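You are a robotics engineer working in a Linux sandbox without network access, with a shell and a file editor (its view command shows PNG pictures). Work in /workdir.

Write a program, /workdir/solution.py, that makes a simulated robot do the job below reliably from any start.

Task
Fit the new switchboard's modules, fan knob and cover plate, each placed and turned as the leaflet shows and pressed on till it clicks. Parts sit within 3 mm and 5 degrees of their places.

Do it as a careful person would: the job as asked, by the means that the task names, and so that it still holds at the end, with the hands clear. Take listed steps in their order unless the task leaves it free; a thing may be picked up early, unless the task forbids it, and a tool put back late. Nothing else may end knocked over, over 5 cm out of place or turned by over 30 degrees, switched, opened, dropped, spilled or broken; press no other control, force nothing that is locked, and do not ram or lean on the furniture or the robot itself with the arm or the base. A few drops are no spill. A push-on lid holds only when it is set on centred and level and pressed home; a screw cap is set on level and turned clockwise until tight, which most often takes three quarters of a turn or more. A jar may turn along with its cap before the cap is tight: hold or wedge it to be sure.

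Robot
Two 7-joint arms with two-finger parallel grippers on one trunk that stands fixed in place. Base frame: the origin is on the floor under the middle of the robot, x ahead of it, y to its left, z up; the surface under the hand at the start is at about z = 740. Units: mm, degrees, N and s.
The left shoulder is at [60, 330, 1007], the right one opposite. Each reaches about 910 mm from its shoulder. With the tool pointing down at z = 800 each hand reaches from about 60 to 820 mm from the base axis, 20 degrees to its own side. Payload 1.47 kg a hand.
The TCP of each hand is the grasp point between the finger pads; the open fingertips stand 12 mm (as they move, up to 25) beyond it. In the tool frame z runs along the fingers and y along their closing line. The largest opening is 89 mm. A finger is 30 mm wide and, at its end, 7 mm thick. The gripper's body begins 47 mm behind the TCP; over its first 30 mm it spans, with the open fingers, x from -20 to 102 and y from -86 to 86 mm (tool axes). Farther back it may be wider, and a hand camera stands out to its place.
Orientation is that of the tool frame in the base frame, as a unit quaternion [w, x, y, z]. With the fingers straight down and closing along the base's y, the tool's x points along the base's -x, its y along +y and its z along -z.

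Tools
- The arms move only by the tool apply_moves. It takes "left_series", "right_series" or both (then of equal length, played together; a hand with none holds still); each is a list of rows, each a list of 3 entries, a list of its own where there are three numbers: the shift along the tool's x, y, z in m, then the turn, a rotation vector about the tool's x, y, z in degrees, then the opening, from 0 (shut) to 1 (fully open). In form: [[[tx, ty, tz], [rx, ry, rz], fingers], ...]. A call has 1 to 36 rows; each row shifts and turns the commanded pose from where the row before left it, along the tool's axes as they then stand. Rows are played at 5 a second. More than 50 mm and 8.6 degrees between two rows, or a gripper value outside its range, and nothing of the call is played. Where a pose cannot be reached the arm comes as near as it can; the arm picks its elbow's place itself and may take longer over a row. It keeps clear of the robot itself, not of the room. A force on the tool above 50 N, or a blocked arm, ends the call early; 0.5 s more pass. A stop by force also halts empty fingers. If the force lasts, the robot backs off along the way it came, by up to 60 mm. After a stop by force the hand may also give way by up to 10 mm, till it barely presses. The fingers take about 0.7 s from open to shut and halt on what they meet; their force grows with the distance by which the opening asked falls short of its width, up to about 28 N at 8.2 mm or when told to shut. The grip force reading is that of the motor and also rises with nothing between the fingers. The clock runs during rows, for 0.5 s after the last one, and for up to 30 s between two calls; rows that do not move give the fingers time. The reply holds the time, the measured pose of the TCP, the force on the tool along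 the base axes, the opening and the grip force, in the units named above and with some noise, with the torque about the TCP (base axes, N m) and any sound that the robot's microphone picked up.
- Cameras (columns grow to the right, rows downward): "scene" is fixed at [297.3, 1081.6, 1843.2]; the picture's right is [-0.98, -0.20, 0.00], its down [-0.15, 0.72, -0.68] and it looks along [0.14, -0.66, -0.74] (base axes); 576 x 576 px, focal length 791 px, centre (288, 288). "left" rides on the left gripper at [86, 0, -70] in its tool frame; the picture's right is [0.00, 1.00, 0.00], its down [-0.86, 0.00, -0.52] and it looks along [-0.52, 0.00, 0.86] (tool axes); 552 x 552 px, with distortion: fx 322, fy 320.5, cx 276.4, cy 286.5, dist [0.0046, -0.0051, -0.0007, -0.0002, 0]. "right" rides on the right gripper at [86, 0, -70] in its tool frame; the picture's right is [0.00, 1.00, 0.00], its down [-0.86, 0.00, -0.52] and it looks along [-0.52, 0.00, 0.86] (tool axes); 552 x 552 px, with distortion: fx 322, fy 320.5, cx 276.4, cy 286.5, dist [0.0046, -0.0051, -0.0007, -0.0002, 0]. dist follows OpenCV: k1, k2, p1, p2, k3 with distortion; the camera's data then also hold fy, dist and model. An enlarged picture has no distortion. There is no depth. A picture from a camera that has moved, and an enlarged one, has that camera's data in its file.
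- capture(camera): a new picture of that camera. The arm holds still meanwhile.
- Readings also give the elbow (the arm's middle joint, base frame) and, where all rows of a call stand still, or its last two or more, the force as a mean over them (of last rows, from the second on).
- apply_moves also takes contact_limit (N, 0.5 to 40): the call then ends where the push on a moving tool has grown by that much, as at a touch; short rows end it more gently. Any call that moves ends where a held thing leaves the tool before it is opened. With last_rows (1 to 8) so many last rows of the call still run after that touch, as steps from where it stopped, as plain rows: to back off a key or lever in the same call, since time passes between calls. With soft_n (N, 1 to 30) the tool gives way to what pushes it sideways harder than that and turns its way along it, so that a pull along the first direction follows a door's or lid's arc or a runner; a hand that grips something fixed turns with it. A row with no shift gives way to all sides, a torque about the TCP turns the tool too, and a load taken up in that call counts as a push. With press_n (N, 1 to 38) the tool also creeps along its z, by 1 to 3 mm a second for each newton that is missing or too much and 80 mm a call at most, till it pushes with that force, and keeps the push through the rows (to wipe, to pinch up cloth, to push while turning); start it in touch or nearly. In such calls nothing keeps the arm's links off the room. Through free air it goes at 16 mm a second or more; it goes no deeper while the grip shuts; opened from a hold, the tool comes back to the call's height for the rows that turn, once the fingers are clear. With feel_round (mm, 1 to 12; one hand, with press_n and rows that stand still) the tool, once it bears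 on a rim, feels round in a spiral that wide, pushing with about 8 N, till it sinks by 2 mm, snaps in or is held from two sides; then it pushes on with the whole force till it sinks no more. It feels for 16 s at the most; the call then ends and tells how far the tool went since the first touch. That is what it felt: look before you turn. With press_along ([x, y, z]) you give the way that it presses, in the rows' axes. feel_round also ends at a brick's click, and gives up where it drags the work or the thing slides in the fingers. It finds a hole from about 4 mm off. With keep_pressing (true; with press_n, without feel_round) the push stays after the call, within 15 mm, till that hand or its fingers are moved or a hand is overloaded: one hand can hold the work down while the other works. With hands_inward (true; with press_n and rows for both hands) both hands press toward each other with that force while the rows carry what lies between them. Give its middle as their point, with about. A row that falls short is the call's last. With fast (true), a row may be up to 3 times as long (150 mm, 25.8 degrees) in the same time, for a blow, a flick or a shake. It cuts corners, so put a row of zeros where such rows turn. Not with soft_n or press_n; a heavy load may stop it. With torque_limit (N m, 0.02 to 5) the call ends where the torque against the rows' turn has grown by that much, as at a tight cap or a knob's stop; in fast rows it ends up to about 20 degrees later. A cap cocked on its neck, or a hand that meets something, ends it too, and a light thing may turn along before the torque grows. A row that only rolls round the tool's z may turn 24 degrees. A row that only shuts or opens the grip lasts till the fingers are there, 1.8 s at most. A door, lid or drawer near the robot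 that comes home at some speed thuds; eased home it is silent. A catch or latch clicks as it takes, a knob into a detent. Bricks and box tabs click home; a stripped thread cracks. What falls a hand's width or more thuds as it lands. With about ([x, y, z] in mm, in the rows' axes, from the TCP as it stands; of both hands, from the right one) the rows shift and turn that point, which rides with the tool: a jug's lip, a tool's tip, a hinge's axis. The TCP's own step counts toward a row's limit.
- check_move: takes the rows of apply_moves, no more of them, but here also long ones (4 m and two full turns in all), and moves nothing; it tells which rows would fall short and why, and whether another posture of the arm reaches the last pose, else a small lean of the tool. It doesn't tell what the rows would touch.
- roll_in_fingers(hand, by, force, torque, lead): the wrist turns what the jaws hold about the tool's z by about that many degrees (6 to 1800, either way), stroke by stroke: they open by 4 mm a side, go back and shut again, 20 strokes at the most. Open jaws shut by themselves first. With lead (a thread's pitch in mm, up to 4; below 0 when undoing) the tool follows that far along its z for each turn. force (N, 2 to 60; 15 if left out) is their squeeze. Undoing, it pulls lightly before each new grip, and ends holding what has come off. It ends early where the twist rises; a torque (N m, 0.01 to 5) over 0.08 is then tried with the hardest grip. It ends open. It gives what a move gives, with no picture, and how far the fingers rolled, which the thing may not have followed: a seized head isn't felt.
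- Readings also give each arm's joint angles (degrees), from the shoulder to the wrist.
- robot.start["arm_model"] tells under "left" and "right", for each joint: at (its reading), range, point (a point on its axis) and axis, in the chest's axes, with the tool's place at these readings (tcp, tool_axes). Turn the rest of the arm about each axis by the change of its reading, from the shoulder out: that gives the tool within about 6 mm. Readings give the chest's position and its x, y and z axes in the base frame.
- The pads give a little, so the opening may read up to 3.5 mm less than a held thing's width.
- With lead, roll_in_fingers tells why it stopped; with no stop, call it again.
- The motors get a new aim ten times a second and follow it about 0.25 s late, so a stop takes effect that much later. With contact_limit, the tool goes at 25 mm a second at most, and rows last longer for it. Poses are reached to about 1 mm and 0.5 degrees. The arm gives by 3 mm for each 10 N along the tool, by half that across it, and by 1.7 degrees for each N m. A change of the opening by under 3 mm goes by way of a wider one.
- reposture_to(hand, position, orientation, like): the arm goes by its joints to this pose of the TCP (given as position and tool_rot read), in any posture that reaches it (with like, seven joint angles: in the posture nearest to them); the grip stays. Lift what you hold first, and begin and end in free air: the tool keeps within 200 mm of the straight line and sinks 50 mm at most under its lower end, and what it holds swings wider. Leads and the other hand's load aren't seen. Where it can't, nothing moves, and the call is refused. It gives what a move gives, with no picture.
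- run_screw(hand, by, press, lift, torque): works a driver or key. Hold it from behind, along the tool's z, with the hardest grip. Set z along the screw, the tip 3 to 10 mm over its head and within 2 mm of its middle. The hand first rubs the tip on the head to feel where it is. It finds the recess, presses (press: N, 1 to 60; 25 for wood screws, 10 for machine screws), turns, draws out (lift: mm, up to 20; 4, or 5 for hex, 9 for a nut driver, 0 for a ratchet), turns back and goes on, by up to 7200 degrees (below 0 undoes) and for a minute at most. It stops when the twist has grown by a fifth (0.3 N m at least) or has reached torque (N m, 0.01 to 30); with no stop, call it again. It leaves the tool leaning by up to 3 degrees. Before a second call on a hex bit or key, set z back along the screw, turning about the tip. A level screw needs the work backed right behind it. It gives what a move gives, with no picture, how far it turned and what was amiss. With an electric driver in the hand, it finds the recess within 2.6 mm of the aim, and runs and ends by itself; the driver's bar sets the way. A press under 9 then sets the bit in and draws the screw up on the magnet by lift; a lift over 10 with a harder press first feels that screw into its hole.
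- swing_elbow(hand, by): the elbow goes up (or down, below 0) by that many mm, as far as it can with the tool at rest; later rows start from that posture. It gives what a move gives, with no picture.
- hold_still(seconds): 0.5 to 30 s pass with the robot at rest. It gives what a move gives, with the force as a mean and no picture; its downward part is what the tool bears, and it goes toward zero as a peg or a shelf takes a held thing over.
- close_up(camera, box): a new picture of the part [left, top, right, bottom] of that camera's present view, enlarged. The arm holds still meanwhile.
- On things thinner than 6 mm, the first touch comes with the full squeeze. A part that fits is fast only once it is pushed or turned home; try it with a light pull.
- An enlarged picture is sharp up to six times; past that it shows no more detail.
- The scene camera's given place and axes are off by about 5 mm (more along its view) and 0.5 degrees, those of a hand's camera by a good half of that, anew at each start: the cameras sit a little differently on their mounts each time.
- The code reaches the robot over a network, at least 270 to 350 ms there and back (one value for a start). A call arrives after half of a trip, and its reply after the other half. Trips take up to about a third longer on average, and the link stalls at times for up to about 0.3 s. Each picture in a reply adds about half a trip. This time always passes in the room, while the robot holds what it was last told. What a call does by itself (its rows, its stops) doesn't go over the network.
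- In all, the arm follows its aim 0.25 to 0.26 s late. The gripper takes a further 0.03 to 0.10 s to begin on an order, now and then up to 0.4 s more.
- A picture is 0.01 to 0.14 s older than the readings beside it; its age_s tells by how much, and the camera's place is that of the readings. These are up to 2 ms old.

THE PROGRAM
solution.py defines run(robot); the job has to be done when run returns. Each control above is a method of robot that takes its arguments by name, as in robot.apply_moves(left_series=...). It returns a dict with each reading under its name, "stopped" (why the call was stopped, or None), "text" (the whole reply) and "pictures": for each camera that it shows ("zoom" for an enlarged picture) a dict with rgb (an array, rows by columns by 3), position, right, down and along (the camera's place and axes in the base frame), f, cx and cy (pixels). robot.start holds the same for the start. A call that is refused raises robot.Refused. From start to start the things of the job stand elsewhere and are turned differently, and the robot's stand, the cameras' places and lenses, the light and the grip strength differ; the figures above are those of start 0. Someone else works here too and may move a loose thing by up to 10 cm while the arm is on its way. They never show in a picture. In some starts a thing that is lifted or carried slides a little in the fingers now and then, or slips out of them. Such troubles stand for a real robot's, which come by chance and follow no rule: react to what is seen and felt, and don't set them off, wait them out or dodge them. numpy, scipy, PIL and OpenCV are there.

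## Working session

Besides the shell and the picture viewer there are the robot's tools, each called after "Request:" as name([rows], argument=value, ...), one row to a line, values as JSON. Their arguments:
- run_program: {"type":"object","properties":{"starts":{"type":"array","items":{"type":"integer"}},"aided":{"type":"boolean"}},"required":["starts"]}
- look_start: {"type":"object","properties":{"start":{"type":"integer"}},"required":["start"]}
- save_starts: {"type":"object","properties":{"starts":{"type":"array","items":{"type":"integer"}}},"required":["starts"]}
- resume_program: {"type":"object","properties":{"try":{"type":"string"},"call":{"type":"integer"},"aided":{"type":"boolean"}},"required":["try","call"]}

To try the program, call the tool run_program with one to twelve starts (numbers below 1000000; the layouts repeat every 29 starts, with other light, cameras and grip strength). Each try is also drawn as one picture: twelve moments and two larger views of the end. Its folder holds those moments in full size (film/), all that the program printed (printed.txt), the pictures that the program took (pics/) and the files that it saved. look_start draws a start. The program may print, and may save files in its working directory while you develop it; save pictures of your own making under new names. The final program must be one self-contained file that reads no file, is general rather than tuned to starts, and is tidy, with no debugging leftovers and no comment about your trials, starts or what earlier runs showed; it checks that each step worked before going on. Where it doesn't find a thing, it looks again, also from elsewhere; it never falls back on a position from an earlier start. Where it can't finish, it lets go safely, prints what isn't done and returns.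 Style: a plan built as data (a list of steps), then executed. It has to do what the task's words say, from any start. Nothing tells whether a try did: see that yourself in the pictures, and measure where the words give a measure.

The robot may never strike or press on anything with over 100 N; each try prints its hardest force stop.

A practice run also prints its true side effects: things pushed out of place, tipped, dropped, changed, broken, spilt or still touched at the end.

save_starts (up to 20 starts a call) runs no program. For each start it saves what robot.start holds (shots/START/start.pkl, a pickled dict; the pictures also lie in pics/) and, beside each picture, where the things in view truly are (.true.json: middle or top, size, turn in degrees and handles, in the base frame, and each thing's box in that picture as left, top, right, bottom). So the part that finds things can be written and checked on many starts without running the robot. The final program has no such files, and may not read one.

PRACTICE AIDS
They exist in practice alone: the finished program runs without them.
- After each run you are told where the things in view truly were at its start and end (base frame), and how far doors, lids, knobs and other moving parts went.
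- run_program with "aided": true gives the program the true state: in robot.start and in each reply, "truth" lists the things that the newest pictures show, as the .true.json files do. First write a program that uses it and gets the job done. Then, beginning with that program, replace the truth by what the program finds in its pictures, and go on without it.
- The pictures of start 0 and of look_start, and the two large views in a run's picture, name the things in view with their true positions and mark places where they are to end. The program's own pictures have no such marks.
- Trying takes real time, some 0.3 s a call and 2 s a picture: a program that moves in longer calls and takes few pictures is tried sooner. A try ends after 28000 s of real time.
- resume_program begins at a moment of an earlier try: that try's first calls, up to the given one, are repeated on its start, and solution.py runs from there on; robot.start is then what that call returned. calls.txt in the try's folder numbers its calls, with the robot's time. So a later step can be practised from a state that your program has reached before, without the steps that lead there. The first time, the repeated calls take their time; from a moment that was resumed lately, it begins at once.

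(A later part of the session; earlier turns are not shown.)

```bash
cd /workdir; cat src/f_finding.py
```

```text
# ---------------------------------------------------------------- finding things in pictures

PLATE_COLOUR = np.array([0.93, 0.99, 1.02])
# The ways in which a part can lie, as pitch and roll.
UPRIGHT, ON_A_SIDE, FACE_DOWN = [(0, 0)], [(86, 0), (-86, 0), (0, 83), (0, -83)], [(180, 0)]
ANY_WAY = UPRIGHT + ON_A_SIDE + FACE_DOWN


def spot_box(picture, done, near, within, yaws):
    """Roughly where the box is, or None."""
    guesses = [(None, box_shape(done), pose(near, yaw)) for yaw in yaws]
    _, share, _, at = match([picture], guesses, near, within, radius=185, cell=4, rim=20)[0]
    return at if share > 0.3 else None


def fit_box(picture, done, at, slack, turns=(0,), depth=1.5, hidden_by=()):
    """The box's exact pose, from a guess that may be off by slack."""
    shape, fits = box_shape(done), []
    for turn in turns:
        guess = at @ pose(yaw=turn)
        if slack > 1.5:
            ranges = [span(slack, 2), span(slack, 2), span(depth - 1.5, 6), [0], [0], span(0.6 * slack, 1.5)]
            guess = scan(picture, shape, guess, ranges, 2, spacing=4, hidden_by=hidden_by)
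        freedom = (4, 4, depth, 0.25 * depth, 0.25 * depth, 2)
        fits.append(refine([picture], shape, guess, freedom, (2.5, 1.5, 0.8), spacing=2.5, hidden_by=hidden_by))
    return max(fits, key=lambda fit: fit.support)


def levelled(matrix):
    return pose(matrix[:3, 3], yaw_of(matrix))


def calibrate(hand, views):
    """Finds the camera's errors from pictures of the box, each with the pose at which it shows it."""
    def misses(values):
        found = [values[:3] / 3, values[3:6] / 0.4]
        for picture, seen in views:
            camera = picture.hand_pose @ CAMERA_ON_TOOL @ nudge(values[:6])
            error = inverse(pose(values[6:9], values[9])) @ camera @ inverse(picture.pose) @ seen
            found += [error[:3, 3] / 0.4, Rotation.from_matrix(error[:3, :3]).as_rotvec(degrees=True) / 0.2]
        return np.concatenate(found)

    seen = views[0][1]
    values = least_squares(misses, np.r_[hand.mount, seen[:3, 3], yaw_of(seen)], loss="soft_l1", f_scale=2).x
    colours = []
    for picture, seen in views:
        pixels = picture.project(carry(seen, [(x, y, 0) for x in span(60, 5) for y in (-5, 0, 5)]))
        columns, rows = pixels[picture.shows(pixels)].astype(int).T
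        colours += list(picture.data["rgb"][rows, columns])
    hand.mount, hand.tint = values[:6], np.median(colours, axis=0) / PLATE_COLOUR
    return pose(values[6:9], values[9])


def find_leaflet(picture, table):
    """The middle of the leaflet's lower edge, or None."""
    shape = [block(490, 70, 0, 0.1, "wood"), leaflet_part(155, "nothing"), leaflet_part(30, "light")]
    at = pose((850, 50, table), -90)
    for within, turn, step in ((260, 50, 5), (40, 6, 2)):
        guesses = [(None, shape, at @ pose(yaw=yaw)) for yaw in span(turn, step)]
        _, share, _, at = match([picture], guesses, at[:3, 3], within, radius=270, cell=5, rim=0)[0]
    fit = refine([picture], [LEAFLET], at, (15, 8, 0.1, 0.1, 0.1, 3), (14, 8, 4, 2), spacing=6)
    return fit.pose if share > 0.25 and fit.support > 0.6 else None


def resting_poses(kind, tilts):
    """A part's poses on the level, with its middle over the origin, for these pitches and rolls."""
    for pitch, roll in tilts:
        turned = pose(pitch=pitch, roll=roll)
        corners = carry(turned, corners_of(KINDS[kind].bulk))
        middle = (corners.min(axis=0) + corners.max(axis=0)) / 2
        yield pose((-middle[0], -middle[1], -corners[:, 2].min())) @ turned


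def along_pointer(picture, at):
    """The knob's pose, turned to where its white pointer is seen."""
    grid = level_grid((0, 0, KINDS["knob"].top), 70, 0.2)
    tone = cv2.remap(picture.tones[0], np.float32(picture.project(carry(at, grid)) - 0.5), None, cv2.INTER_LINEAR)
    light = cv2.morphologyEx(tone, cv2.MORPH_TOPHAT, np.ones((19, 19), np.uint8)) * (np.hypot(grid[..., 0], grid[..., 1]) < 11.2)
    count, labels = cv2.connectedComponents(np.uint8(light > 0.5 * np.percentile(light, 99)))
    points = grid[labels == max(range(1, count), key=lambda label: light[labels == label].sum(), default=0)][:, :2]
    line = np.linalg.svd(points - points.mean(axis=0), full_matrices=False)[2][0]
    x, y = line * np.sign(line @ points.mean(axis=0))
    return at @ pose(yaw=math.degrees(math.atan2(-x, y)))


def judge(pictures, kind, at, freedom, hidden_by=()):
    """Fits a guess to the edges. Returns its worth, its share of the best match of colours, and the fit."""
    shape, pivot = KINDS[kind].shape, pose(carry(at, (0, 0, KINDS[kind].waist)))
    pointer_shows = kind == "knob" and at[2, 2] > 0.9
    if pointer_shows:
        at = along_pointer(pictures[0], refine(pictures, KNOB, at, freedom, (3, 2), pivot).pose)
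    fit = refine(pictures, shape, at, freedom, (3, 2, 1.2, 0.7), pivot, 1.2, hidden_by)
    if pointer_shows:
        fit.pose = along_pointer(pictures[0], fit.pose)
    area, share = match(pictures, [(kind, shape, fit.pose)], pivot[:3, 3], 0, radius=44, cell=0.8)[0][:2]
    marks = np.mean([marks_seen(picture, shape, fit.pose) for picture in pictures])
    return fit.evidence + area / 8 + 80 * marks, share, fit


def likeliest(pictures, kinds, tilts, spots, within, count):
    """The kinds and poses near these spots that match the pictures' colours best and differ from each other."""
    rests = [(kind, rest) for kind in kinds for rest in resting_poses(kind, tilts)]
    matches, chosen = [], []
    for spot in spots:
        guesses = [(kind, KINDS[kind].shape, pose(spot, yaw) @ rest) for kind, rest in rests for yaw in range(0, 360, 15)]
        matches += match(pictures, guesses, spot + (0, 0, 20), within, radius=44, cell=1.5 if len(spots) == 1 else 2.5)
    for _, _, kind, at in sorted(matches, key=lambda entry: -entry[0]):
        if len(chosen) < count and not any(kind == rival and np.less(apart(at, other), (12, 40)).all() for rival, other in chosen):
            chosen.append((kind, at))
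    return chosen


def identify(picture, spot, within):
    """The part that stands upright near a spot on the table, or None."""
    judged = [(*judge([picture], kind, at, (3, 3, 1.5, 0.05, 0.05, 6)), kind)
              for kind, at in likeliest([picture], PARTS, UPRIGHT, [spot], within, 14)]
    worth, share, fit, kind = max(judged, key=lambda entry: entry[0])
    return Thing(kind, fit.pose) if fit.support > 0.6 and (share > 0.25 or worth > 250 or fit.support > 0.9) else None


def examine(pictures, guesses):
    """The part that pictures from several sides show near one of the guesses (kind, pose), or None."""
    judged, nearby = [], [span(6, 1.5), span(6, 1.5), [0], [0], [0], span(8, 4)]
    for kind, at in guesses:
        pivot = pose(carry(at, (0, 0, KINDS[kind].waist)))
        for start in (at, scan(pictures[0], KINDS[kind].shape, at, nearby, 1.5, pivot)):
            judged.append((*judge(pictures, kind, start, (3, 3, 2, 5, 5, 6)), kind))
    worth, share, fit, kind = max(judged, key=lambda entry: entry[0])
    return Thing(kind, fit.pose, astray=True) if worth > 50 and (fit.support > 0.6 or share > 0.55) else None


def unexplained(picture, bench):
    """The picture with the box's grey plate for its ground, and without what the box accounts for."""
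    pixels = picture.project(carry(bench.box, [(x, y, 0) for x in span(100, 5) for y in (-64, 0, 64)]))
    columns, rows = np.clip(pixels, 0, picture.size - 1).astype(int).T
    shade = np.log((picture.tones[0] + 8) / (np.median(picture.tones[0][rows, columns]) + 8))
    neutral, other = picture.looks[..., :2].sum(axis=2), copy.copy(picture)
    other.looks = np.float32(np.dstack([neutral * ramp(shade, 0.15, 0.35), neutral * ramp(-shade, 0.15, 0.3), picture.looks[..., 2:]]))
    expected = np.zeros_like(other.looks)
    for solid in placed(box_shape(bench.done)[2:], bench.box):
        cv2.fillConvexPoly(expected, np.int32(picture.hull(solid.corners)[1]), GAINS[solid.paint][:4])
    other.clear = picture.clear * ((other.looks * expected).sum(axis=2) < 0.4)
    return other


def find_on_box(pictures, kind, bench):
    """A part that lies loose on the box's plate or on the fitted parts, or None."""
    tiles = [(x, y, z) for x in (-84, -28, 28, 84) for y in (-50, 0, 50) for z in (0, 10) if z == 0 or (abs(x) < 50 and bench.done)]
    changes = [unexplained(picture, bench) for picture in pictures]
    return examine(pictures, likeliest(changes, [kind], ANY_WAY, carry(bench.box, tiles), 30, 16))


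def find_in_mouth(pictures, step, bench):
    """The step's part, if it sits squarely in its place; else None."""
    shape = KINDS[step.kind].shape[step.place[2] < 0:]
    fits = [refine(pictures, shape, bench.seats(step)[0] @ pose((0, 0, height)), (1, 1, 3, 1, 1, 1.5), (2, 1.2, 0.7))
            for height in range(0, KINDS[step.kind].let_go[1], 4)]
    fit = max(fits, key=lambda fit: fit.support)
    marks = np.mean([marks_seen(picture, shape, fit.pose) for picture in pictures])
    return Thing(step.kind, fit.pose) if fit.support > 0.55 and marks > -0.2 else None


def spot_cover(picture, near, within):
    """Roughly where the cover is, or None."""
    guesses = [(None, KINDS["cover"].shape, pose(near, yaw)) for yaw in range(0, 180, 5)]
    _, share, _, at = match([picture], guesses, near + (0, 0, 8), within, radius=150, cell=4, rim=12)[0]
    return at if share > 0.25 else None


def fit_cover(picture, at):
    shape = KINDS["cover"].shape
    at = scan(picture, shape, at, [span(8, 2), span(8, 2), [-10, -5, 0, 5], [0], [0], span(4.5, 1.5)], 2, spacing=4)
    fit = refine([picture], shape, at, (4, 4, 5, 3, 3, 2), (4, 3, 2, 1.2, 0.8), spacing=3)
    return Thing("cover", fit.pose) if fit.support > 0.6 else None


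def still_there(picture, thing):
    """False if the picture shows the thing's place without it."""
    if not picture.shows(picture.project(corners_of(placed(KINDS[thing.kind].bulk, thing.pose))), 5).all():
        return True
    radius, cell = (150, 4) if thing.kind == "cover" else (44, 1.5)
    return match([picture], [(None, KINDS[thing.kind].shape, thing.pose)], thing.middle, 4, radius, cell)[0][1] > 0.15


def odd_spot(picture, bench, passed_over):
    """A place on the table where the picture shows something small that is not known yet, or None."""
    unknown = copy.copy(picture)
    unknown.clear = picture.clear.copy()
    unknown.blank_out(bench.standing(), margin=3)
    centre = MAP_CENTRE + (0, 0, bench.table)
    grid = level_grid(centre, MAP_CELLS, MAP_CELL)
    stuff = unknown.from_above(picture.looks, centre, MAP_CELLS, MAP_CELL)[0][..., :3].sum(axis=2) * bench.top(inset=8)
    peaks = cv2.GaussianBlur(stuff, (0, 0), 9 / MAP_CELL) - cv2.GaussianBlur(stuff, (0, 0), 45 / MAP_CELL)
    for spot in passed_over:
        peaks[np.linalg.norm(grid - picture.onto_plane(spot + (0, 0, 20), bench.table), axis=2) < 32] = 0
    if peaks.max() < 0.2:
        return None
    peak = grid[np.unravel_index(peaks.argmax(), peaks.shape)]
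    weights = stuff * (np.linalg.norm(grid - peak, axis=2) < 30)
    spot = picture.onto_plane((grid * weights[..., None]).sum(axis=(0, 1)) / weights.sum(), bench.table + 20)
    return np.r_[spot[:2], bench.floor(spot)]
```

```bash
cd /workdir; cat src/g_planning.py
```

```text
# ---------------------------------------------------------------- planning moves

HOVER, SPARE_OPENING, RELEASE = 42.0, 15.0, 6.0
# How far below a thing's waist the fingertips go (the deeper, the more it may slide), and how they lean.
DEPTHS, LEANS = (8, 4), (0, -12, 12, 24, 35, 45)
TIPPING_DEPTHS, TIPPING_LEANS = (8, 4, 1), (-30, -24, -12, 0, 15, 30, 45, 52, 57, 62)
LEAN_RANGE = (-36, 66)
ON_AN_EDGE = [(12, 0), (-12, 0), (0, 12), (0, -12)]   # from these tilts a part drops back upright


def route(hand, start, end, points, obstacles, allowed=lambda aim: True):
    """Waypoints from start to end that keep these points of the tool clear, or None."""
    margin = min(12, clearance(start, points, obstacles) - 1, clearance(end, points, obstacles) - 1)
    spare = min(8, hand.spare_reach(start) - 1, hand.spare_reach(end) - 1)
    for lift, hub_reach in itertools.product((0, 30, 60, 110, 180, 260), (None, 620, 540, 460)):
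        level = min(start[2], end[2]) + lift
        first, last = [raised(aim, max(level - aim[2], 0)) for aim in (start, end)]
        waypoints = [first, last, end]
        if hub_reach:
            hub = hand.shoulder + hub_reach * heading_vector(hand.bearing((start + end) / 2))
            hub[0], hub[2] = max(hub[0], 420), (first[2] + last[2]) / 2
            waypoints[1:1] = [np.r_[hub, aim[3:]] for aim in (start, end)]
        aims = [aim for a, b in zip([start] + waypoints, waypoints) for aim in between(a, b, 20, 10)]
        if (all(hand.spare_reach(aim) > spare and allowed(aim) for aim in aims)
                and all(clearance(aim, points, obstacles) > margin for aim in aims)):
            return [b for a, b in zip([start] + waypoints, waypoints) if not np.allclose(a, b)] or [end]
    return None


def aim_with(point_of_tool, point, heading, lean):
    """The aim that brings a point of the tool to a point in the room."""
    return np.r_[point - carry(tool_pose((0, 0, 0, heading, lean)), point_of_tool), heading, lean]


def viewpoints(hand, point, distance, obstacles, swings=(0, -30, 30, -60, 60), leans=(20, 35, 50)):
    """Aims from which the hand's camera sees a point past the fingers, the most direct ones first."""
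    sight = CAMERA_ON_TOOL[:3, 3] + distance * np.array([-math.sin(math.radians(20)), 0, math.cos(math.radians(20))])
    for lean, swing in itertools.product(leans, swings):
        aim = hand.unwound(aim_with(sight, point, hand.bearing(point) + swing, lean))
        if hand.comfortable(aim, 25) and clearance(aim, hand_points(FULL_OPENING), obstacles) > 20:
            yield aim


def stretch(hand, aim):
    """How awkward it is for the arm to come down to an aim; infinite if it cannot."""
    if not (hand.comfortable(aim, 8) and hand.comfortable(raised(aim, HOVER), 8) and LEAN_RANGE[0] < aim[4] < LEAN_RANGE[1]):
        return math.inf
    return abs(aim[4]) / 15 + max(0, 35 - hand.spare_reach(aim)) / 15 + max(0, abs(hand.twist(aim)) - 100) / 25


def crowding(aim, gap, obstacles):
    room = clearance(aim, hand_points(round(gap)), obstacles)
    return 4 / room if room > 1.4 else math.inf


@dataclass
class Grip:
    hand: Hand
    kind: str
    width: float
    held: np.ndarray   # the thing's pose in the tool's frame

    def aim_for(self, at):
        """The aim at which the thing has this pose."""
        return self.hand.unwound(Hand.aim_of(at @ inverse(self.held), 0))

    def suits(self, at):
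        """Can the hand hold the thing tilted like this, with its closing line level?"""
        return abs((at @ inverse(self.held))[2, 1]) < 0.25 and LEAN_RANGE[0] < self.aim_for(at)[4] < LEAN_RANGE[1]

    def points(self):
        load = np.concatenate([skin(solid, 12) for solid in KINDS[self.kind].bulk])
        return np.concatenate([hand_points(round(self.width)), carry(self.held, load)])


def grips(hands, thing, obstacles):
    """The ways to take a thing as it lies, each with its cost. One that lies face down is taken by its foot."""
    kind, face_down = KINDS[thing.kind], thing.pose[2, 2] < -0.5
    point = carry(thing.pose, (0, 0, 4.5)) if face_down else thing.middle
    for angle in range(0, 360, 15 if thing.kind == "knob" else 90):
        line = thing.pose[:3, :3] @ heading_vector(angle)
        width = np.ptp(kind.bulk[0].corners @ heading_vector(angle)) if face_down else kind.widths[angle // 90 % 2]
        if width is None or abs(line[2]) > 0.25:
            continue
        for lean, depth in itertools.product(*((TIPPING_LEANS, TIPPING_DEPTHS) if thing.astray else (LEANS, DEPTHS))):
            pad = (-0.2 * np.clip(lean, -45, 45), 0, fingertip(width) - depth)
            aim = aim_with(pad, point, math.degrees(math.atan2(line[0], -line[1])), lean)
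            costs = [stretch(hand, aim) + (max(DEPTHS) - depth) / 4 for hand in hands]
            crowded = crowding(aim, width + SPARE_OPENING, obstacles) if min(costs) < math.inf else math.inf
            for hand, cost in zip(hands, costs):
                if cost + crowded < math.inf:
                    yield cost + crowded, Grip(hand, thing.kind, width, inverse(tool_pose(aim)) @ thing.pose)


def release_height(grip, seat, obstacles):
    """How far above its seat a part is when the fingers can go no lower; None if that is too high."""
    aim, (least, most) = grip.aim_for(seat), KINDS[grip.kind].let_go
    points = hand_points(round(grip.width + RELEASE))
    return next((height for height in range(least, most + 1) if clearance(raised(aim, height), points, obstacles) > 1.2), None)


def seating_cost(grip, seat, obstacles):
    cost = stretch(grip.hand, grip.aim_for(seat))
    height = release_height(grip, seat, obstacles) if cost < math.inf else None
    return math.inf if height is None else cost + 0.15 * (height - KINDS[grip.kind].let_go[0])


def ways_to_seat(hands, thing, step, bench):
    """(cost, grip, seat) for each way to carry a thing straight to its seat."""
    obstacles, others = bench.obstacles(), bench.obstacles(without=thing)
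    ways = [(cost + seating_cost(grip, seat, others) + 0.5 * grip.hand.parked, grip, seat)
            for cost, grip in grips(hands, thing, obstacles) for seat in bench.seats(step)]
    return [way for way in ways if way[0] < math.inf]


def ways_to_set_down(options, thing, bench, tilts, onward):
    """(grip, pose) for setting a thing on a free spot, best first; onward(pose) is the cost of going on from there."""
    others, ways = bench.obstacles(without=thing), []
    spots = sorted(bench.free_spots(without=thing), key=lambda spot: np.linalg.norm(spot - bench.box[:3, 3] + (150, 0, 0)))
    for rest in resting_poses(thing.kind, tilts):
        suited = [(cost, grip) for cost, grip in options if grip.suits(rest)][:8]
        for spot, yaw in itertools.product(spots[:60], range(0, 360, 30)) if suited else ():
            at, way = pose(spot, yaw) @ rest, np.linalg.norm(spot - thing.middle)
            further = min(onward(at), 15) + way / 400 + 3 * (way < 80)
            ways += [(cost + stretch(grip.hand, grip.aim_for(at)) + further, grip, at) for cost, grip in suited]
    for _, grip, at in sorted((way for way in ways if way[0] < math.inf), key=lambda way: way[0]):
        load = corners_of(placed(KINDS[thing.kind].bulk, pose((0, 0, 4)) @ at))
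        if (crowding(grip.aim_for(at), grip.width + RELEASE, others) < 2
                and min(solid.distances(load).min() for solid in others) > 2):
            yield grip, at


def onward_cost(hands, thing, step, bench):
    """A function that tells the cost of carrying a thing to its seat from a pose on the table."""
    others = bench.obstacles(without=thing)
    options = [(cost + seating_cost(grip, seat, others), grip) for seat in bench.seats(step)
               for cost, grip in grips(hands, Thing(thing.kind, seat @ pose((0, 0, 25))), others)]
    options = sorted(options, key=lambda option: option[0])[:6]
    return lambda at: min([cost + stretch(grip.hand, grip.aim_for(at)) for cost, grip in options], default=math.inf)


def righting_cost(hands, at):
    """How awkward it is to take a tipped part in such a way that it can be stood up."""
    facing = math.degrees(math.atan2(at[1, 2], at[0, 2]))
    return min(stretch(hand, np.r_[at[:3, 3], facing, -24]) for hand in hands)


def ways_to_carry(hands, things, step, bench):
    """(thing, grip, pose, whether that is its seat): straight to the seat, else to a spot from which it is easier.

    The last resort is to move what stands close to the things out of the way.
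    """
    ways = [(cost, thing, grip, seat) for thing in things if not thing.astray
            for cost, grip, seat in ways_to_seat(hands, thing, step, bench)]
    for _, thing, grip, seat in sorted(ways, key=lambda way: way[0])[:16]:
        yield thing, grip, seat, True
    gaps = {other: min(np.linalg.norm(other.middle - thing.middle) for thing in things) for other in bench.things}
    for thing in sorted((other for other in gaps if gaps[other] < 75), key=lambda other: (gaps[other], other.astray)):
        options = sorted(grips(hands, thing, bench.obstacles()), key=lambda option: option[0])
        onward = onward_cost(hands, thing, step, bench) if thing in things else lambda at: 0
        righting = functools.partial(righting_cost, hands)
        stages = [(UPRIGHT, onward), (ON_AN_EDGE, onward), (ON_A_SIDE, righting), (FACE_DOWN, righting)]
        for tilts, cost in stages if thing.astray else stages[:1]:
            for grip, at in itertools.islice(ways_to_set_down(options, thing, bench, tilts, cost), 30):
                yield thing, grip, at, False


def ways_to_press(hands, step, bench, obstacles):
    """(cost, hand, aim, opening) for the ways to set the fingertips on a seated part."""
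    opening = 17 if step.kind == "regulator" else 0
    top = carry(bench.box, np.add(step.place, (0, 0, KINDS[step.kind].top)))
    ways = []
    for hand, swing, lean in itertools.product(hands, range(0, 360, 15), (0, 15, 25, 35, 45)):
        aim = hand.unwound(aim_with((-14 if lean else 0, 0, fingertip(opening)), top, yaw_of(bench.box) + swing, lean))
        cost = stretch(hand, aim) + abs(aim[3] - hand.aim[3]) / 90 + np.linalg.norm(aim[:3] - hand.aim[:3]) / 100
        if cost < math.inf:
            ways.append((cost + crowding(raised(aim, 0.7), opening, obstacles), hand, aim, opening))
    return sorted((way for way in ways if way[0] < math.inf), key=lambda way: way[0])
```

```bash
cd /workdir; cat src/h_job.py; cat hooks.py; cat build.py
```

```text
# ---------------------------------------------------------------- the job

# From where the table is looked over: the hand, and the point at which it looks.
SURVEY = [("left", (720, 50)), ("left", (640, 420)), ("right", (740, -300)), ("right", (560, -60)),
          ("right", (540, -400)), ("left", (520, 150)), ("left", (760, 250)), ("right", (780, -80))]
# Where a part's mouth is felt for: along the hand's heading, and along its closing line.
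SEARCH = [(0.3, 0), (1.5, 0), (-0.9, 0), (0.3, 1.2), (0.3, -1.2), (2.7, 0), (-2.1, 0)]
ATTEMPTS = 18


class Job:
    def __init__(self, robot):
        self.robot, self.bench, self.sounds = robot, Bench(), []
        self.hands = {side: Hand(robot, side, self.sounds) for side in ("left", "right")}
        self.tried, self.doubts = [], []
        self.grip = self.load = None

    def clicks(self):
        """How many more parts were heard to snap in than to pop out."""
        return " ".join(self.sounds).count("snap") - " ".join(self.sounds).count("pop")

    # ---- going about

    def make_room_for(self, hand):
        for other in self.hands.values():
            if other is not hand:
                self.park(other)

    def travel(self, hand, aim):
        """Brings a hand to an aim, with the other one out of its way. False if there is no way."""
        self.make_room_for(hand)
        hand.parked = False
        return self.go(hand, aim)

    def go(self, hand, aim):
        loaded = self.grip is not None and self.grip.hand is hand
        points = self.grip.points() if loaded else hand_points(round(max(hand.gap, hand.opening)))
        for _ in range(3):
            waypoints = route(hand, hand.aim, aim, points, self.bench.obstacles(without=self.load),
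                              self.bench.over_table if loaded else lambda aim: True)
            if waypoints is None or not hand.can_follow(waypoints):
                return False
            if hand.move(*waypoints, step=26 if loaded else 44):
                return True
            if hand.reply["stopped"]:
                if loaded:
                    self.check_load()
                self.rise(hand, 30)
                raise Trouble(f"the {hand.side} hand was stopped on its way: {hand.reply['stopped']}")
        return False

    def park(self, hand):
        """Takes a hand out of the way, and its arm back to an easy posture."""
        places = [(x, hand.shoulder[1] * aside, z, 0, 15) for x, aside, z in ((380, 1.4, 1020), (440, 1.2, 1060), (480, 1.4, 980))]
        for _ in range(2):
            if hand.parked:
                return
            hand.parked = any(self.go(hand, hand.unwound(place)) for place in places)
            if not hand.parked:
                self.rise(hand, 150)
            if hand.strain > 35 and hand.aim[2] > self.bench.table + 180:
                hand.unwind()
        if not hand.parked:
            raise Trouble(f"the {hand.side} hand finds no way aside")

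    def stand_back(self, strain=0):
        """Parks the hands whose arms are strained by at least this much."""
        for hand in self.hands.values():
            if hand.strain >= strain:
                with contextlib.suppress(Trouble):
                    self.park(hand)

    def rise(self, hand, by):
        """Straight up, as far as the arm reaches."""
        heights = [height for height in np.linspace(by, 0, 6)[:-1] if hand.spare_reach(raised(hand.aim, height)) > 2]
        if heights:
            hand.move(raised(hand.aim, heights[0]))

    def view(self, hand, point, distance):
        if self.grip is None:
            hand.opening = FULL_OPENING
        return any(self.travel(hand, aim) for aim in viewpoints(hand, point, distance, self.bench.obstacles(without=self.load)))

    def views_of(self, hand, point, radius):
        """Enlarged pictures of a point, from directions as different as they can be."""
        hand.opening = FULL_OPENING
        options, taken = list(viewpoints(hand, point, 230, self.bench.obstacles(), range(-75, 76, 25), (5, 20, 35, 50))), []
        while options:
            novelty = [min([apart(tool_pose(aim), other)[1] for other in taken] or [abs(hand.twist(aim))]) for aim in options]
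            if self.travel(hand, options.pop(int(np.argmax(novelty)))):
                taken.append(hand.measured)
                yield hand.look_at(point, radius)

    def pictures_of(self, point, radius):
        """Three pictures of a point from different sides, without the known loose things."""
        views = (self.views_of(hand, point, radius) for hand in self.nearest_hands(point))
        pictures = list(itertools.islice(itertools.chain.from_iterable(views), 3))
        for picture, thing in itertools.product(pictures, self.bench.things):
            picture.blank_out(placed(KINDS[thing.kind].bulk, thing.pose), margin=0)
        return pictures

    def nearest_hands(self, point):
        return sorted(self.hands.values(), key=lambda hand: np.linalg.norm(hand.shoulder - point))

    # ---- looking

    def get_ready(self):
        """Finds the box and the leaflet, calibrates both cameras on the box, and finds the parts."""
        bench = self.bench
        for side, point in SURVEY:
            hand = self.hands[side]
            if (bench.box is None or bench.leaflet is None) and self.view(hand, np.r_[point, bench.table], 420):
                picture = hand.look()
                if bench.leaflet is None:
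                    bench.leaflet = find_leaflet(picture, bench.table)
                if bench.box is None:
                    self.find_box(hand, picture, np.r_[620, 60, bench.table + BOX_HEIGHT], 300, range(0, 360, 8), (0, 180))
        if bench.box is None:
            raise Trouble("the box is nowhere to be seen")
        for hand in self.hands.values():
            self.calibrate(hand)
        self.survey(SURVEY[:3], lambda: False)
        self.survey(SURVEY[3:], lambda: not bench.missing())
        self.look_closer(bench.box[:3, 3])

    def find_box(self, hand, picture, near, within, yaws, turns=(0,)):
        bench = self.bench
        guess = spot_box(picture, bench.done, near, within, yaws)
        if guess is not None:
            fit = fit_box(hand.look_at(guess[:3, 3], 150), bench.done, guess, 10, turns, 8, self.load_solids(picture))
            if fit.support > 0.6:
                bench.box = levelled(fit.pose)
                return True
        return False

    def find_box_again(self, hand):
        near = self.bench.box[:3, 3]
        for offset in ((0, 0, 0), (-80, 60, 0), (40, -80, 0)):
            if self.view(hand, near + offset, 340) and self.find_box(hand, hand.look(), near, 140, yaw_of(self.bench.box) + span(48, 8)):
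                return
        raise Trouble("the box is not where it was")

    def check_box(self, hand):
        """Takes the box's exact pose from where the hand is. False if it had to be looked for."""
        picture = hand.look()
        fit = fit_box(picture, self.bench.done, self.bench.box, 6, hidden_by=self.load_solids(picture))
        if fit.support < 0.6:
            self.find_box_again(hand)
            return False
        self.bench.box = levelled(fit.pose)
        return True

    def load_solids(self, picture):
        return [] if self.grip is None else placed(KINDS[self.grip.kind].bulk, picture.hand_pose @ self.grip.held)

    def calibrate(self, hand):
        bench = self.bench
        for _ in range(3):
            views = []
            for picture in itertools.islice(self.views_of(hand, bench.box[:3, 3], 115), 4):
                fit = fit_box(picture, bench.done, bench.box, 8, depth=8)
                if fit.support < 0.7:
                    break
                views.append((picture, fit.pose))
            if len(views) >= 3:
                bench.box = calibrate(hand, views)
                if hand is self.hands["left"]:
                    bench.table = bench.box[2, 3] - BOX_HEIGHT
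                return
            self.find_box_again(hand)
        raise Trouble(f"the {hand.side} camera could not be calibrated")

    def survey(self, views, enough):
        for side, point in views:
            if enough():
                return
            if self.view(self.hands[side], np.r_[point, self.bench.table], 420):
                self.look_over(self.hands[side])

    def look_over(self, hand):
        """Brings what is known of the loose things in view up to date."""
        bench, picture = self.bench, hand.look()
        bench.map_ground(picture)
        bench.things = [thing for thing in bench.things if still_there(picture, thing)]
        for height in (bench.table + TRAY_RIM, bench.box[2, 3] + 10):
            if "cover" in bench.missing():
                guess = spot_cover(picture, picture.onto_plane(carry(picture.pose, (0, -20, 100)), height), 320)
                cover = None if guess is None else fit_cover(hand.look_at(guess[:3, 3], 160), guess)
                bench.things += [cover] if cover else []
        passed_over = []
        while len(passed_over) < 16 and (spot := odd_spot(picture, bench, passed_over)) is not None:
            passed_over.append(spot)
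            thing = identify(hand.look_at(spot + (0, 0, 20), 62), spot, 18)
            if thing:
                bench.add(thing)
            else:
                self.doubts.append(spot)

    def look_closer(self, near):
        """Looks from several sides for missing parts: where something unknown was seen, and then on the box."""
        bench, spots, self.doubts = self.bench, sorted(self.doubts, key=lambda spot: np.linalg.norm(spot - near)), []
        while spots and (kinds := [kind for kind in bench.missing() if kind in PARTS]):
            spot = spots[0]
            spots = [other for other in spots if np.linalg.norm(other - spot) > 15]
            pictures = self.pictures_of(spot + (0, 0, 15), 75)
            if pictures and (thing := examine(pictures, likeliest(pictures, kinds, ANY_WAY, [spot], 22, 16))):
                bench.add(thing)
        step = PLAN[len(bench.done)]
        if step.kind in bench.missing() and (pictures := self.pictures_of(bench.box[:3, 3], 130)):
            thing = find_in_mouth(pictures, step, bench) or (step.kind in PARTS and find_on_box(pictures, step.kind, bench))
            if thing:
                bench.add(thing)

    def look_for(self, thing):
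        """Looks round the place where a thing went missing."""
        bench = self.bench
        bench.things = [other for other in bench.things if other is not thing]
        for hand in self.nearest_hands(thing.middle):
            if bench.on_box(thing.middle) and self.view(hand, bench.box[:3, 3], 340):
                self.check_box(hand)
            if self.view(hand, np.r_[thing.middle[:2], bench.table], 380):
                self.look_over(hand)
                break
        self.look_closer(thing.middle)

    def things_for(self, step):
        """The loose things that may be this step's part. One that lies on the box is in the way, and goes first."""
        def found():
            return [thing for thing in bench.things if thing.kind == step.kind]

        bench = self.bench
        for _ in range(2):
            if not found():
                surplus = Counter(thing.kind for thing in bench.things) - bench.wanted()
                bench.things = [thing for thing in bench.things if thing.kind not in surplus]
                self.survey(SURVEY, lambda: not bench.missing())
                self.look_closer(bench.box[:3, 3])
        if not found():
            raise Failure(f"no {step.kind} is to be seen")
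        return [thing for thing in found() if bench.on_box(thing.middle)] or found()

    # ---- handling

    def choose(self, step, things):
        """A thing, a grip on it, the pose to bring it to, and whether that is its seat; untried grips first."""
        self.stand_back(strain=85)
        for again in (False, True):
            for thing, grip, at, is_seat in ways_to_carry(list(self.hands.values()), things, step, self.bench):
                pick = grip.aim_for(thing.pose)
                if any(np.allclose(pick, aim, atol=6) for aim in self.tried) == again and self.practicable(thing, grip, at, is_seat):
                    self.tried.append(pick)
                    return thing, grip, at, is_seat
        raise Trouble(f"there is no way to carry the {step.kind}")

    def practicable(self, thing, grip, at, is_seat):
        """Has the arm a way to the thing, and on with it?"""
        hand, bench, pick, place = grip.hand, self.bench, grip.aim_for(thing.pose), grip.aim_for(at)
        there = route(hand, hand.aim, raised(pick, HOVER), hand_points(round(grip.width + SPARE_OPENING)), bench.obstacles())
        onward = there and route(hand, raised(pick, HOVER), raised(place, HOVER), grip.points(), bench.obstacles(thing), bench.over_table)
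        if not onward:
            return False
        self.make_room_for(hand)
        return hand.can_follow(there + [pick, raised(pick, HOVER)] + onward + [raised(place, 10 * is_seat)])

    def as_planned(self, hand, thing):
        """Takes a thing's exact pose from above it. False if it is another thing or lies otherwise than thought."""
        if thing.kind == "cover":
            seen = fit_cover(hand.look(), thing.pose)
        else:
            seen = identify(hand.look_at(thing.middle, 55), np.r_[thing.middle[:2], self.bench.floor(thing.middle)], 12)
        if seen is None:
            self.rise(hand, 40)
            self.look_for(thing)
            return False
        before, known_as = thing.pose, thing.kind
        turned = [seen.pose @ pose(yaw=turn) for turn in KINDS[seen.kind].turns]
        thing.kind, thing.pose = seen.kind, min(turned, key=lambda at: apart(at, before)[1])
        return thing.kind == known_as and np.less(apart(before, thing.pose), (7, 8)).all()

    def take(self, thing, grip):
        """Picks a thing up. False if the plan has to be made anew."""
        hand = grip.hand
        hand.opening = grip.width + SPARE_OPENING
        if not self.travel(hand, raised(grip.aim_for(thing.pose), HOVER)):
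            raise Trouble(f"the hand does not get to the {thing.kind}")
        if not (thing.astray or self.as_planned(hand, thing)):
            return False
        aim = grip.aim_for(thing.pose)
        if not hand.move(aim, step=4, touch=5):
            self.rise(hand, HOVER)
            self.look_for(thing)
            raise Trouble(f"the fingers met something on the way down to the {thing.kind}")
        hand.open_to(0)
        if not hand.holds(grip.width):
            hand.open_to(grip.width + SPARE_OPENING)
            self.rise(hand, HOVER)
            self.look_for(thing)
            raise Trouble(f"the fingers missed the {thing.kind}")
        missed = carry(inverse(hand.measured), thing.middle) - carry(grip.held, (0, 0, KINDS[thing.kind].waist))
        grip.held = pose(missed * (1, 0, 1)) @ grip.held
        self.grip, self.load = grip, thing
        hand.move(raised(aim, HOVER))
        self.check_load()
        return True

    def check_load(self):
        hand, thing = self.grip.hand, self.load
        if not hand.holds(self.grip.width):
            self.grip = self.load = None
            thing.pose = pose(hand.aim[:3])
            self.rise(hand, 40)
            self.look_for(thing)
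            raise Trouble(f"the {thing.kind} slipped from the fingers")

    def bring_over(self, aim):
        arrived = self.travel(self.grip.hand, raised(aim, HOVER))
        self.check_load()
        if not arrived:
            raise Trouble(f"the {self.grip.kind} cannot be brought to its place")

    def release(self, at):
        hand, thing = self.grip.hand, self.load
        hand.open_to(self.grip.width + RELEASE)
        thing.pose, thing.astray, self.grip, self.load = at, False, None, None
        self.rise(hand, 30)

    def set_down(self, at):
        hand, thing, aim = self.grip.hand, self.load, self.grip.aim_for(at)
        self.bring_over(aim)
        if hand.move(raised(aim, 16), step=5, touch=4):
            hand.move(raised(aim, -2), step=2, touch=3)
        self.release(at)
        if at[2, 2] < 0.999:
            self.look_for(thing)

    def set_into(self, step, seat):
        """Sets the load into the mouth of its place and lets go of it."""
        bench, grip, hand = self.bench, self.grip, self.grip.hand
        in_box, most = inverse(bench.box) @ seat, KINDS[step.kind].let_go[1]
        for offset in SEARCH:
            self.bring_over(grip.aim_for(bench.box @ in_box))
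            if not self.check_box(hand):
                continue
            seat = bench.box @ in_box
            aim, height = grip.aim_for(seat), release_height(grip, seat, bench.obstacles(without=self.load)) or most
            aim[:3] += carry(pose(yaw=aim[3]), (*offset, 0))
            if hand.move(raised(aim, most + 13), step=5, touch=4):
                hand.settle()
                for force in (4, 7):
                    if hand.move(raised(aim, height), step=2, touch=force) or hand.measured[2, 3] - aim[2] < height + 3:
                        self.check_load()
                        return self.release(seat)
            hand.move(raised(aim, HOVER), step=15)
        raise Trouble(f"the {step.kind} does not go into its place")

    def press_home(self, step, thing):
        bench = self.bench
        for _, hand, aim, opening in ways_to_press(list(self.hands.values()), step, bench, bench.obstacles(without=thing))[:8]:
            hand.opening = opening
            if self.travel(hand, raised(aim, 26)):
                break
        else:
            raise Trouble(f"there is no way to press the {step.kind}")
        hand.open_to(opening)
        for number, force in enumerate(KINDS[step.kind].presses):
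            hand.move(raised(aim, -2 - force), step=min(force / 3, 2), touch=force)
            above = hand.measured[2, 3] - aim[2]
            if self.clicks() > len(bench.done) or (number and above > KINDS[step.kind].let_go[1] + 2):
                break
        hand.move(raised(aim, 50))
        if self.clicks() <= len(bench.done) or above > 3:
            self.look_for(thing)
            raise Trouble(f"the {step.kind} did not click home")
        bench.things.remove(thing)
        bench.done.append(step)

    def free_hand(self):
        """Sets down what is still held: where it was taken from, or else on a free spot."""
        if self.grip is None:
            return
        grip, thing = self.grip, self.load
        back = [thing.pose] if thing.kind == "cover" or not self.bench.on_box(thing.middle) else []
        elsewhere = (at for tilts in (UPRIGHT, ON_A_SIDE) for _, at in ways_to_set_down([(0, grip)], thing, self.bench, tilts, lambda at: 0))
        for at in itertools.chain(back, itertools.islice(elsewhere, 12)):
            try:
                return self.set_down(at)
            except Trouble:
                if self.grip is None:
                    return
        raise Failure(f"there is no place to set the {thing.kind} down")

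    def carry_out(self, step):
        self.tried = []
        for _ in range(ATTEMPTS):
            try:
                things = self.things_for(step)
                if thing := self.bench.in_mouth(step):
                    return self.press_home(step, thing)
                thing, grip, at, is_seat = self.choose(step, things)
                if not self.take(thing, grip):
                    continue
                if is_seat:
                    self.set_into(step, at)
                else:
                    self.set_down(at)
            except (Trouble, self.robot.Refused) as trouble:
                print(f"Trying again: {trouble}.")
                self.free_hand()
                self.stand_back()
        raise Failure(f"the {step.kind} could not be fitted")

    def withdraw(self):
        """Lowers what is still held till it stands, lets go, and takes the hands out of the way."""
        if self.grip is not None:
            hand = self.grip.hand
            hand.move(raised(hand.aim, self.bench.table - hand.aim[2]), step=5, touch=3)
            self.release(hand.measured @ self.grip.held)
        self.stand_back()


def run(robot):
    job = Job(robot)
    try:
        job.get_ready()
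        for step in PLAN:
            job.carry_out(step)
    except (Trouble, Failure, robot.Refused) as trouble:
        print(f"Stopped: {trouble}.")
    job.withdraw()
    left = [step.kind for step in PLAN if step not in job.bench.done]
    print("Not fitted: " + ", ".join(left) + "." if left else "All parts are fitted.")


# ======== dev hooks
import pickle,time,traceback
np.set_printoptions(suppress=True,precision=1,linewidth=200)
_S=dict(n=0,t=0,calls=0,truth=None,depth=0,pics=0)
def sounds(reply): return " ".join(line for line in reply["text"].splitlines() if line.startswith("heard"))
def _log(*a): print('%3d %6.1f'%(_S['calls'],_S['t']),*a,flush=True)
def _pp(M): return None if M is None else '%s y%.1f t%.1f'%(M[:3,3].round(1),yaw_of(M),math.degrees(math.acos(min(1,M[2,2]))))
def _wrap(owner,name,after=None,before=None):
    f=owner[name] if isinstance(owner,dict) else getattr(owner,name)
    def g(*a,**k):
        if before: before(*a,**k)
        r=f(*a,**k)
        if after: after(r,*a,**k)
        return r
    if isinstance(owner,dict): owner[name]=g
    else: setattr(owner,name,g)
def _pic(r,h,d):
    _S['pics']+=1; r.n=_S['pics']
    dd=dict(d); dd['rgb']=cv2.imencode('.jpg',d['rgb'],[1,97,cv2.IMWRITE_JPEG_SAMPLING_FACTOR,cv2.IMWRITE_JPEG_SAMPLING_FACTOR_444])[1]
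    pickle.dump(dict(data=dd,hand=r.hand_pose,mount=h.mount,tint=h.tint,gap=h.gap,side=h.side,truth=_S['truth'],call=_S['calls']),open('p%03d.pkl'%r.n,'wb'))
_wrap(Hand,'picture',_pic)
def _tr(kind,M):
    T=[t for t in _S['truth'] or [] if kind in t['name'] and 'tray' not in t['name']]
    if not T or M is None: return ''
    t=min(T,key=lambda t:np.linalg.norm(t['centre']-M[:3,3])); c=carry(M,(0,0,t['size'][2]/2 if kind!='grid' else -27))
    return ' | err %s y%.1f tilt%s'%((c-t['centre']).round(1),wrap(yaw_of(M)-t['yaw']),t['tilt'])
def _keep(name,pic,**k): pickle.dump(k,open('a%03d_%s.pkl'%(pic.n,name),'wb'))
G=globals()
def _id(r,p,spot,within,*a,**k):
    _keep('identify',p,spot=spot,within=within,result=r and (r.kind,r.pose)); w,sh,f,kd=identify_.last[0] if hasattr(identify_,'last') else identify.last[0]
    _log('  identify p%d'%p.n,spot.round(),r and r.kind,_pp(f.pose),'%s w%d sh%.2f sup%.2f'%(kd,w,sh,f.support),_tr(kd,f.pose))
identify_=identify
_wrap(G,'identify',_id)
_wrap(G,'fit_cover',lambda r,p,at:(_keep('cover',p,at=at),_log('  cover p%d'%p.n,_pp(r and r.pose),_tr('cover',r and r.pose))))
_wrap(G,'fit_box',lambda r,p,done,at,*a,**k:(_keep('box',p,at=at,done=len(done),result=r.pose,hidden=[(s.corners) for s in k.get('hidden_by',())]),_log('  box p%d'%p.n,_pp(r.pose),'sup%.2f'%r.support,_tr('grid',r.pose))))
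_wrap(G,'find_leaflet',lambda r,p,t:_log('  leaflet p%d'%p.n,_pp(r)))
_wrap(G,'calibrate',lambda r,h,v:_log('  cal',h.side,h.mount.round(2).tolist(),_pp(r)))
_wrap(Job,'check_box',lambda r,j,h:j.grip and _log('  inhand',_tr(j.grip.kind,h.measured@j.grip.held)))
_wrap(Hand,'settle',lambda r,h:_log('   settled',h.measured[:3,3]-h.aim[:3]))
def _ex(r,P,g):
    w,sh,f,kd=examine.last[0]; _log('  examine',[p.n for p in P],r and r.kind,_pp(f.pose),'%s w%d sh%.2f sup%.2f'%(kd,w,sh,f.support),_tr(kd,f.pose))
_wrap(G,'examine',_ex)
_wrap(G,'find_in_mouth',lambda r,P,s,b:_log('  in mouth',[p.n for p in P],r and _pp(inverse(b.seats(s)[0])@r.pose)))
_wrap(Job,'look_for',before=lambda j,t:_log('  LOOK FOR',t.kind,t.middle))
_wrap(Job,'press_home',before=lambda j,s,t:_log('  press',s.kind))
def _state(j,*s):
    b=j.bench; pickle.dump(dict(box=b.box,leaflet=b.leaflet,table=b.table,things=[(t.kind,t.pose) for t in b.things],trays=b.trays,done=len(b.done),edge=b.edge,maps=cv2.imencode('.png',b.wood+2*b.blue)[1],aims={k:h.aim for k,h in j.hands.items()}),open('s%04d.pkl'%_S['calls'],'wb'))
_wrap(Job,'choose',before=_state)
_wrap(Job,'carry_out',before=lambda j,s:_log('STEP',len(j.bench.done),s.kind))
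_wrap(Job,'choose',lambda r,j,*s:_log(' plan',r[0].kind,_pp(r[0].pose),r[1].hand.side,'w%d'%r[1].width,'pick',r[1].aim_for(r[0].pose).round(),'place',r[1].aim_for(r[2]).round(),'seat' if r[3] else 'RELAY','d%.0f'%(fingertip(r[1].width)-carry(r[1].held,(0,0,KINDS[r[1].kind].waist))[2]),np.round(r[1].hand.reply[r[1].hand.side+'_joint angles'])))
_wrap(Hand,'unwind',lambda r,h:_log('   unwound',h.side,np.round(h.reply[h.side+'_joint angles'])),lambda h:_log('   wound',h.side,np.round(h.reply[h.side+'_joint angles'])))
def _mv(r,h,*w,**k):
    if k.get('touch') or not r:
        _log('   move',h.side[0],'ok' if r else 'SHORT' if not h.reply['stopped'] else 'stop','to',np.array(w[-1]),'off',h.aim_of(h.measured,w[-1][3])-w[-1],'F',np.array(h.reply[h.side+'_contact_force']),'gap',h.gap,sounds(h.reply),
             '' if r or k.get('touch') else [l for l in h.reply['text'].splitlines() if 'short' in l or 'stop' in l]+[h.reply[h.side+'_joint angles']])
_wrap(Hand,'move',_mv)
_wrap(Hand,'open_to',lambda r,h,o:_log('   grip',round(o),'gap',h.gap,sounds(h.reply)))
_wrap(Hand,'can_follow',lambda r,h,w:r or _log('   cannot',h.side,np.array(w[-1]),_S.get('check','')[:260].replace('\n',' ')))
_wrap(G,'route',lambda r,h,a,b,*x:r or _log('   noroute',h.side,a,b))
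_run=run
def _instrument(robot):
    for name in ('apply_moves','capture','close_up','check_move','reposture_to','swing_elbow','hold_still'):
        def after(r,*a,_n=name,**k):
            _S['calls']+=1; _S['t']=r.get('t',_S['t'])
            if r.get('truth'): _S['truth']=r['truth']
            if _n=='check_move': _S['check']=r['text'][r['text'].find('short'):]
            if sounds(r): _log('   SOUND',sounds(r))
        _wrap(robot,name,after)
def run(robot):
    _instrument(robot); t0=time.time()
    try: _run(robot)
    except Exception: traceback.print_exc(file=__import__('sys').stdout)
    print(('.'*99+'\n')*23,end=''); print('real %.0f s, cpu %.0f s, %d pictures'%(time.time()-t0,time.process_time(),_S['pics']))
import glob,sys
s=''.join(open(f).read() for f in sorted(glob.glob('/workdir/src/*.py')))
if '--dev' in sys.argv:
    s=s.replace('    return Thing(kind, fit.pose) if fit.support > 0.6 and (sh','    identify.last = sorted(judged, key=lambda entry: -entry[0])\n    return Thing(kind, fit.pose) if fit.support > 0.6 and (sh').replace('    return Thing(kind, fit.pose, astray=True)','    examine.last = sorted(judged, key=lambda entry: -entry[0])\n    return Thing(kind, fit.pose, astray=True)')
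    s+=open('/workdir/hooks.py').read()
for a in sys.argv[1:]:
    if a.endswith('.py'): s+='\n'+open(a).read()
open('/workdir/solution.py','w').write(s); compile(s,'solution.py','exec'); print(len(s.splitlines()),'lines')
```

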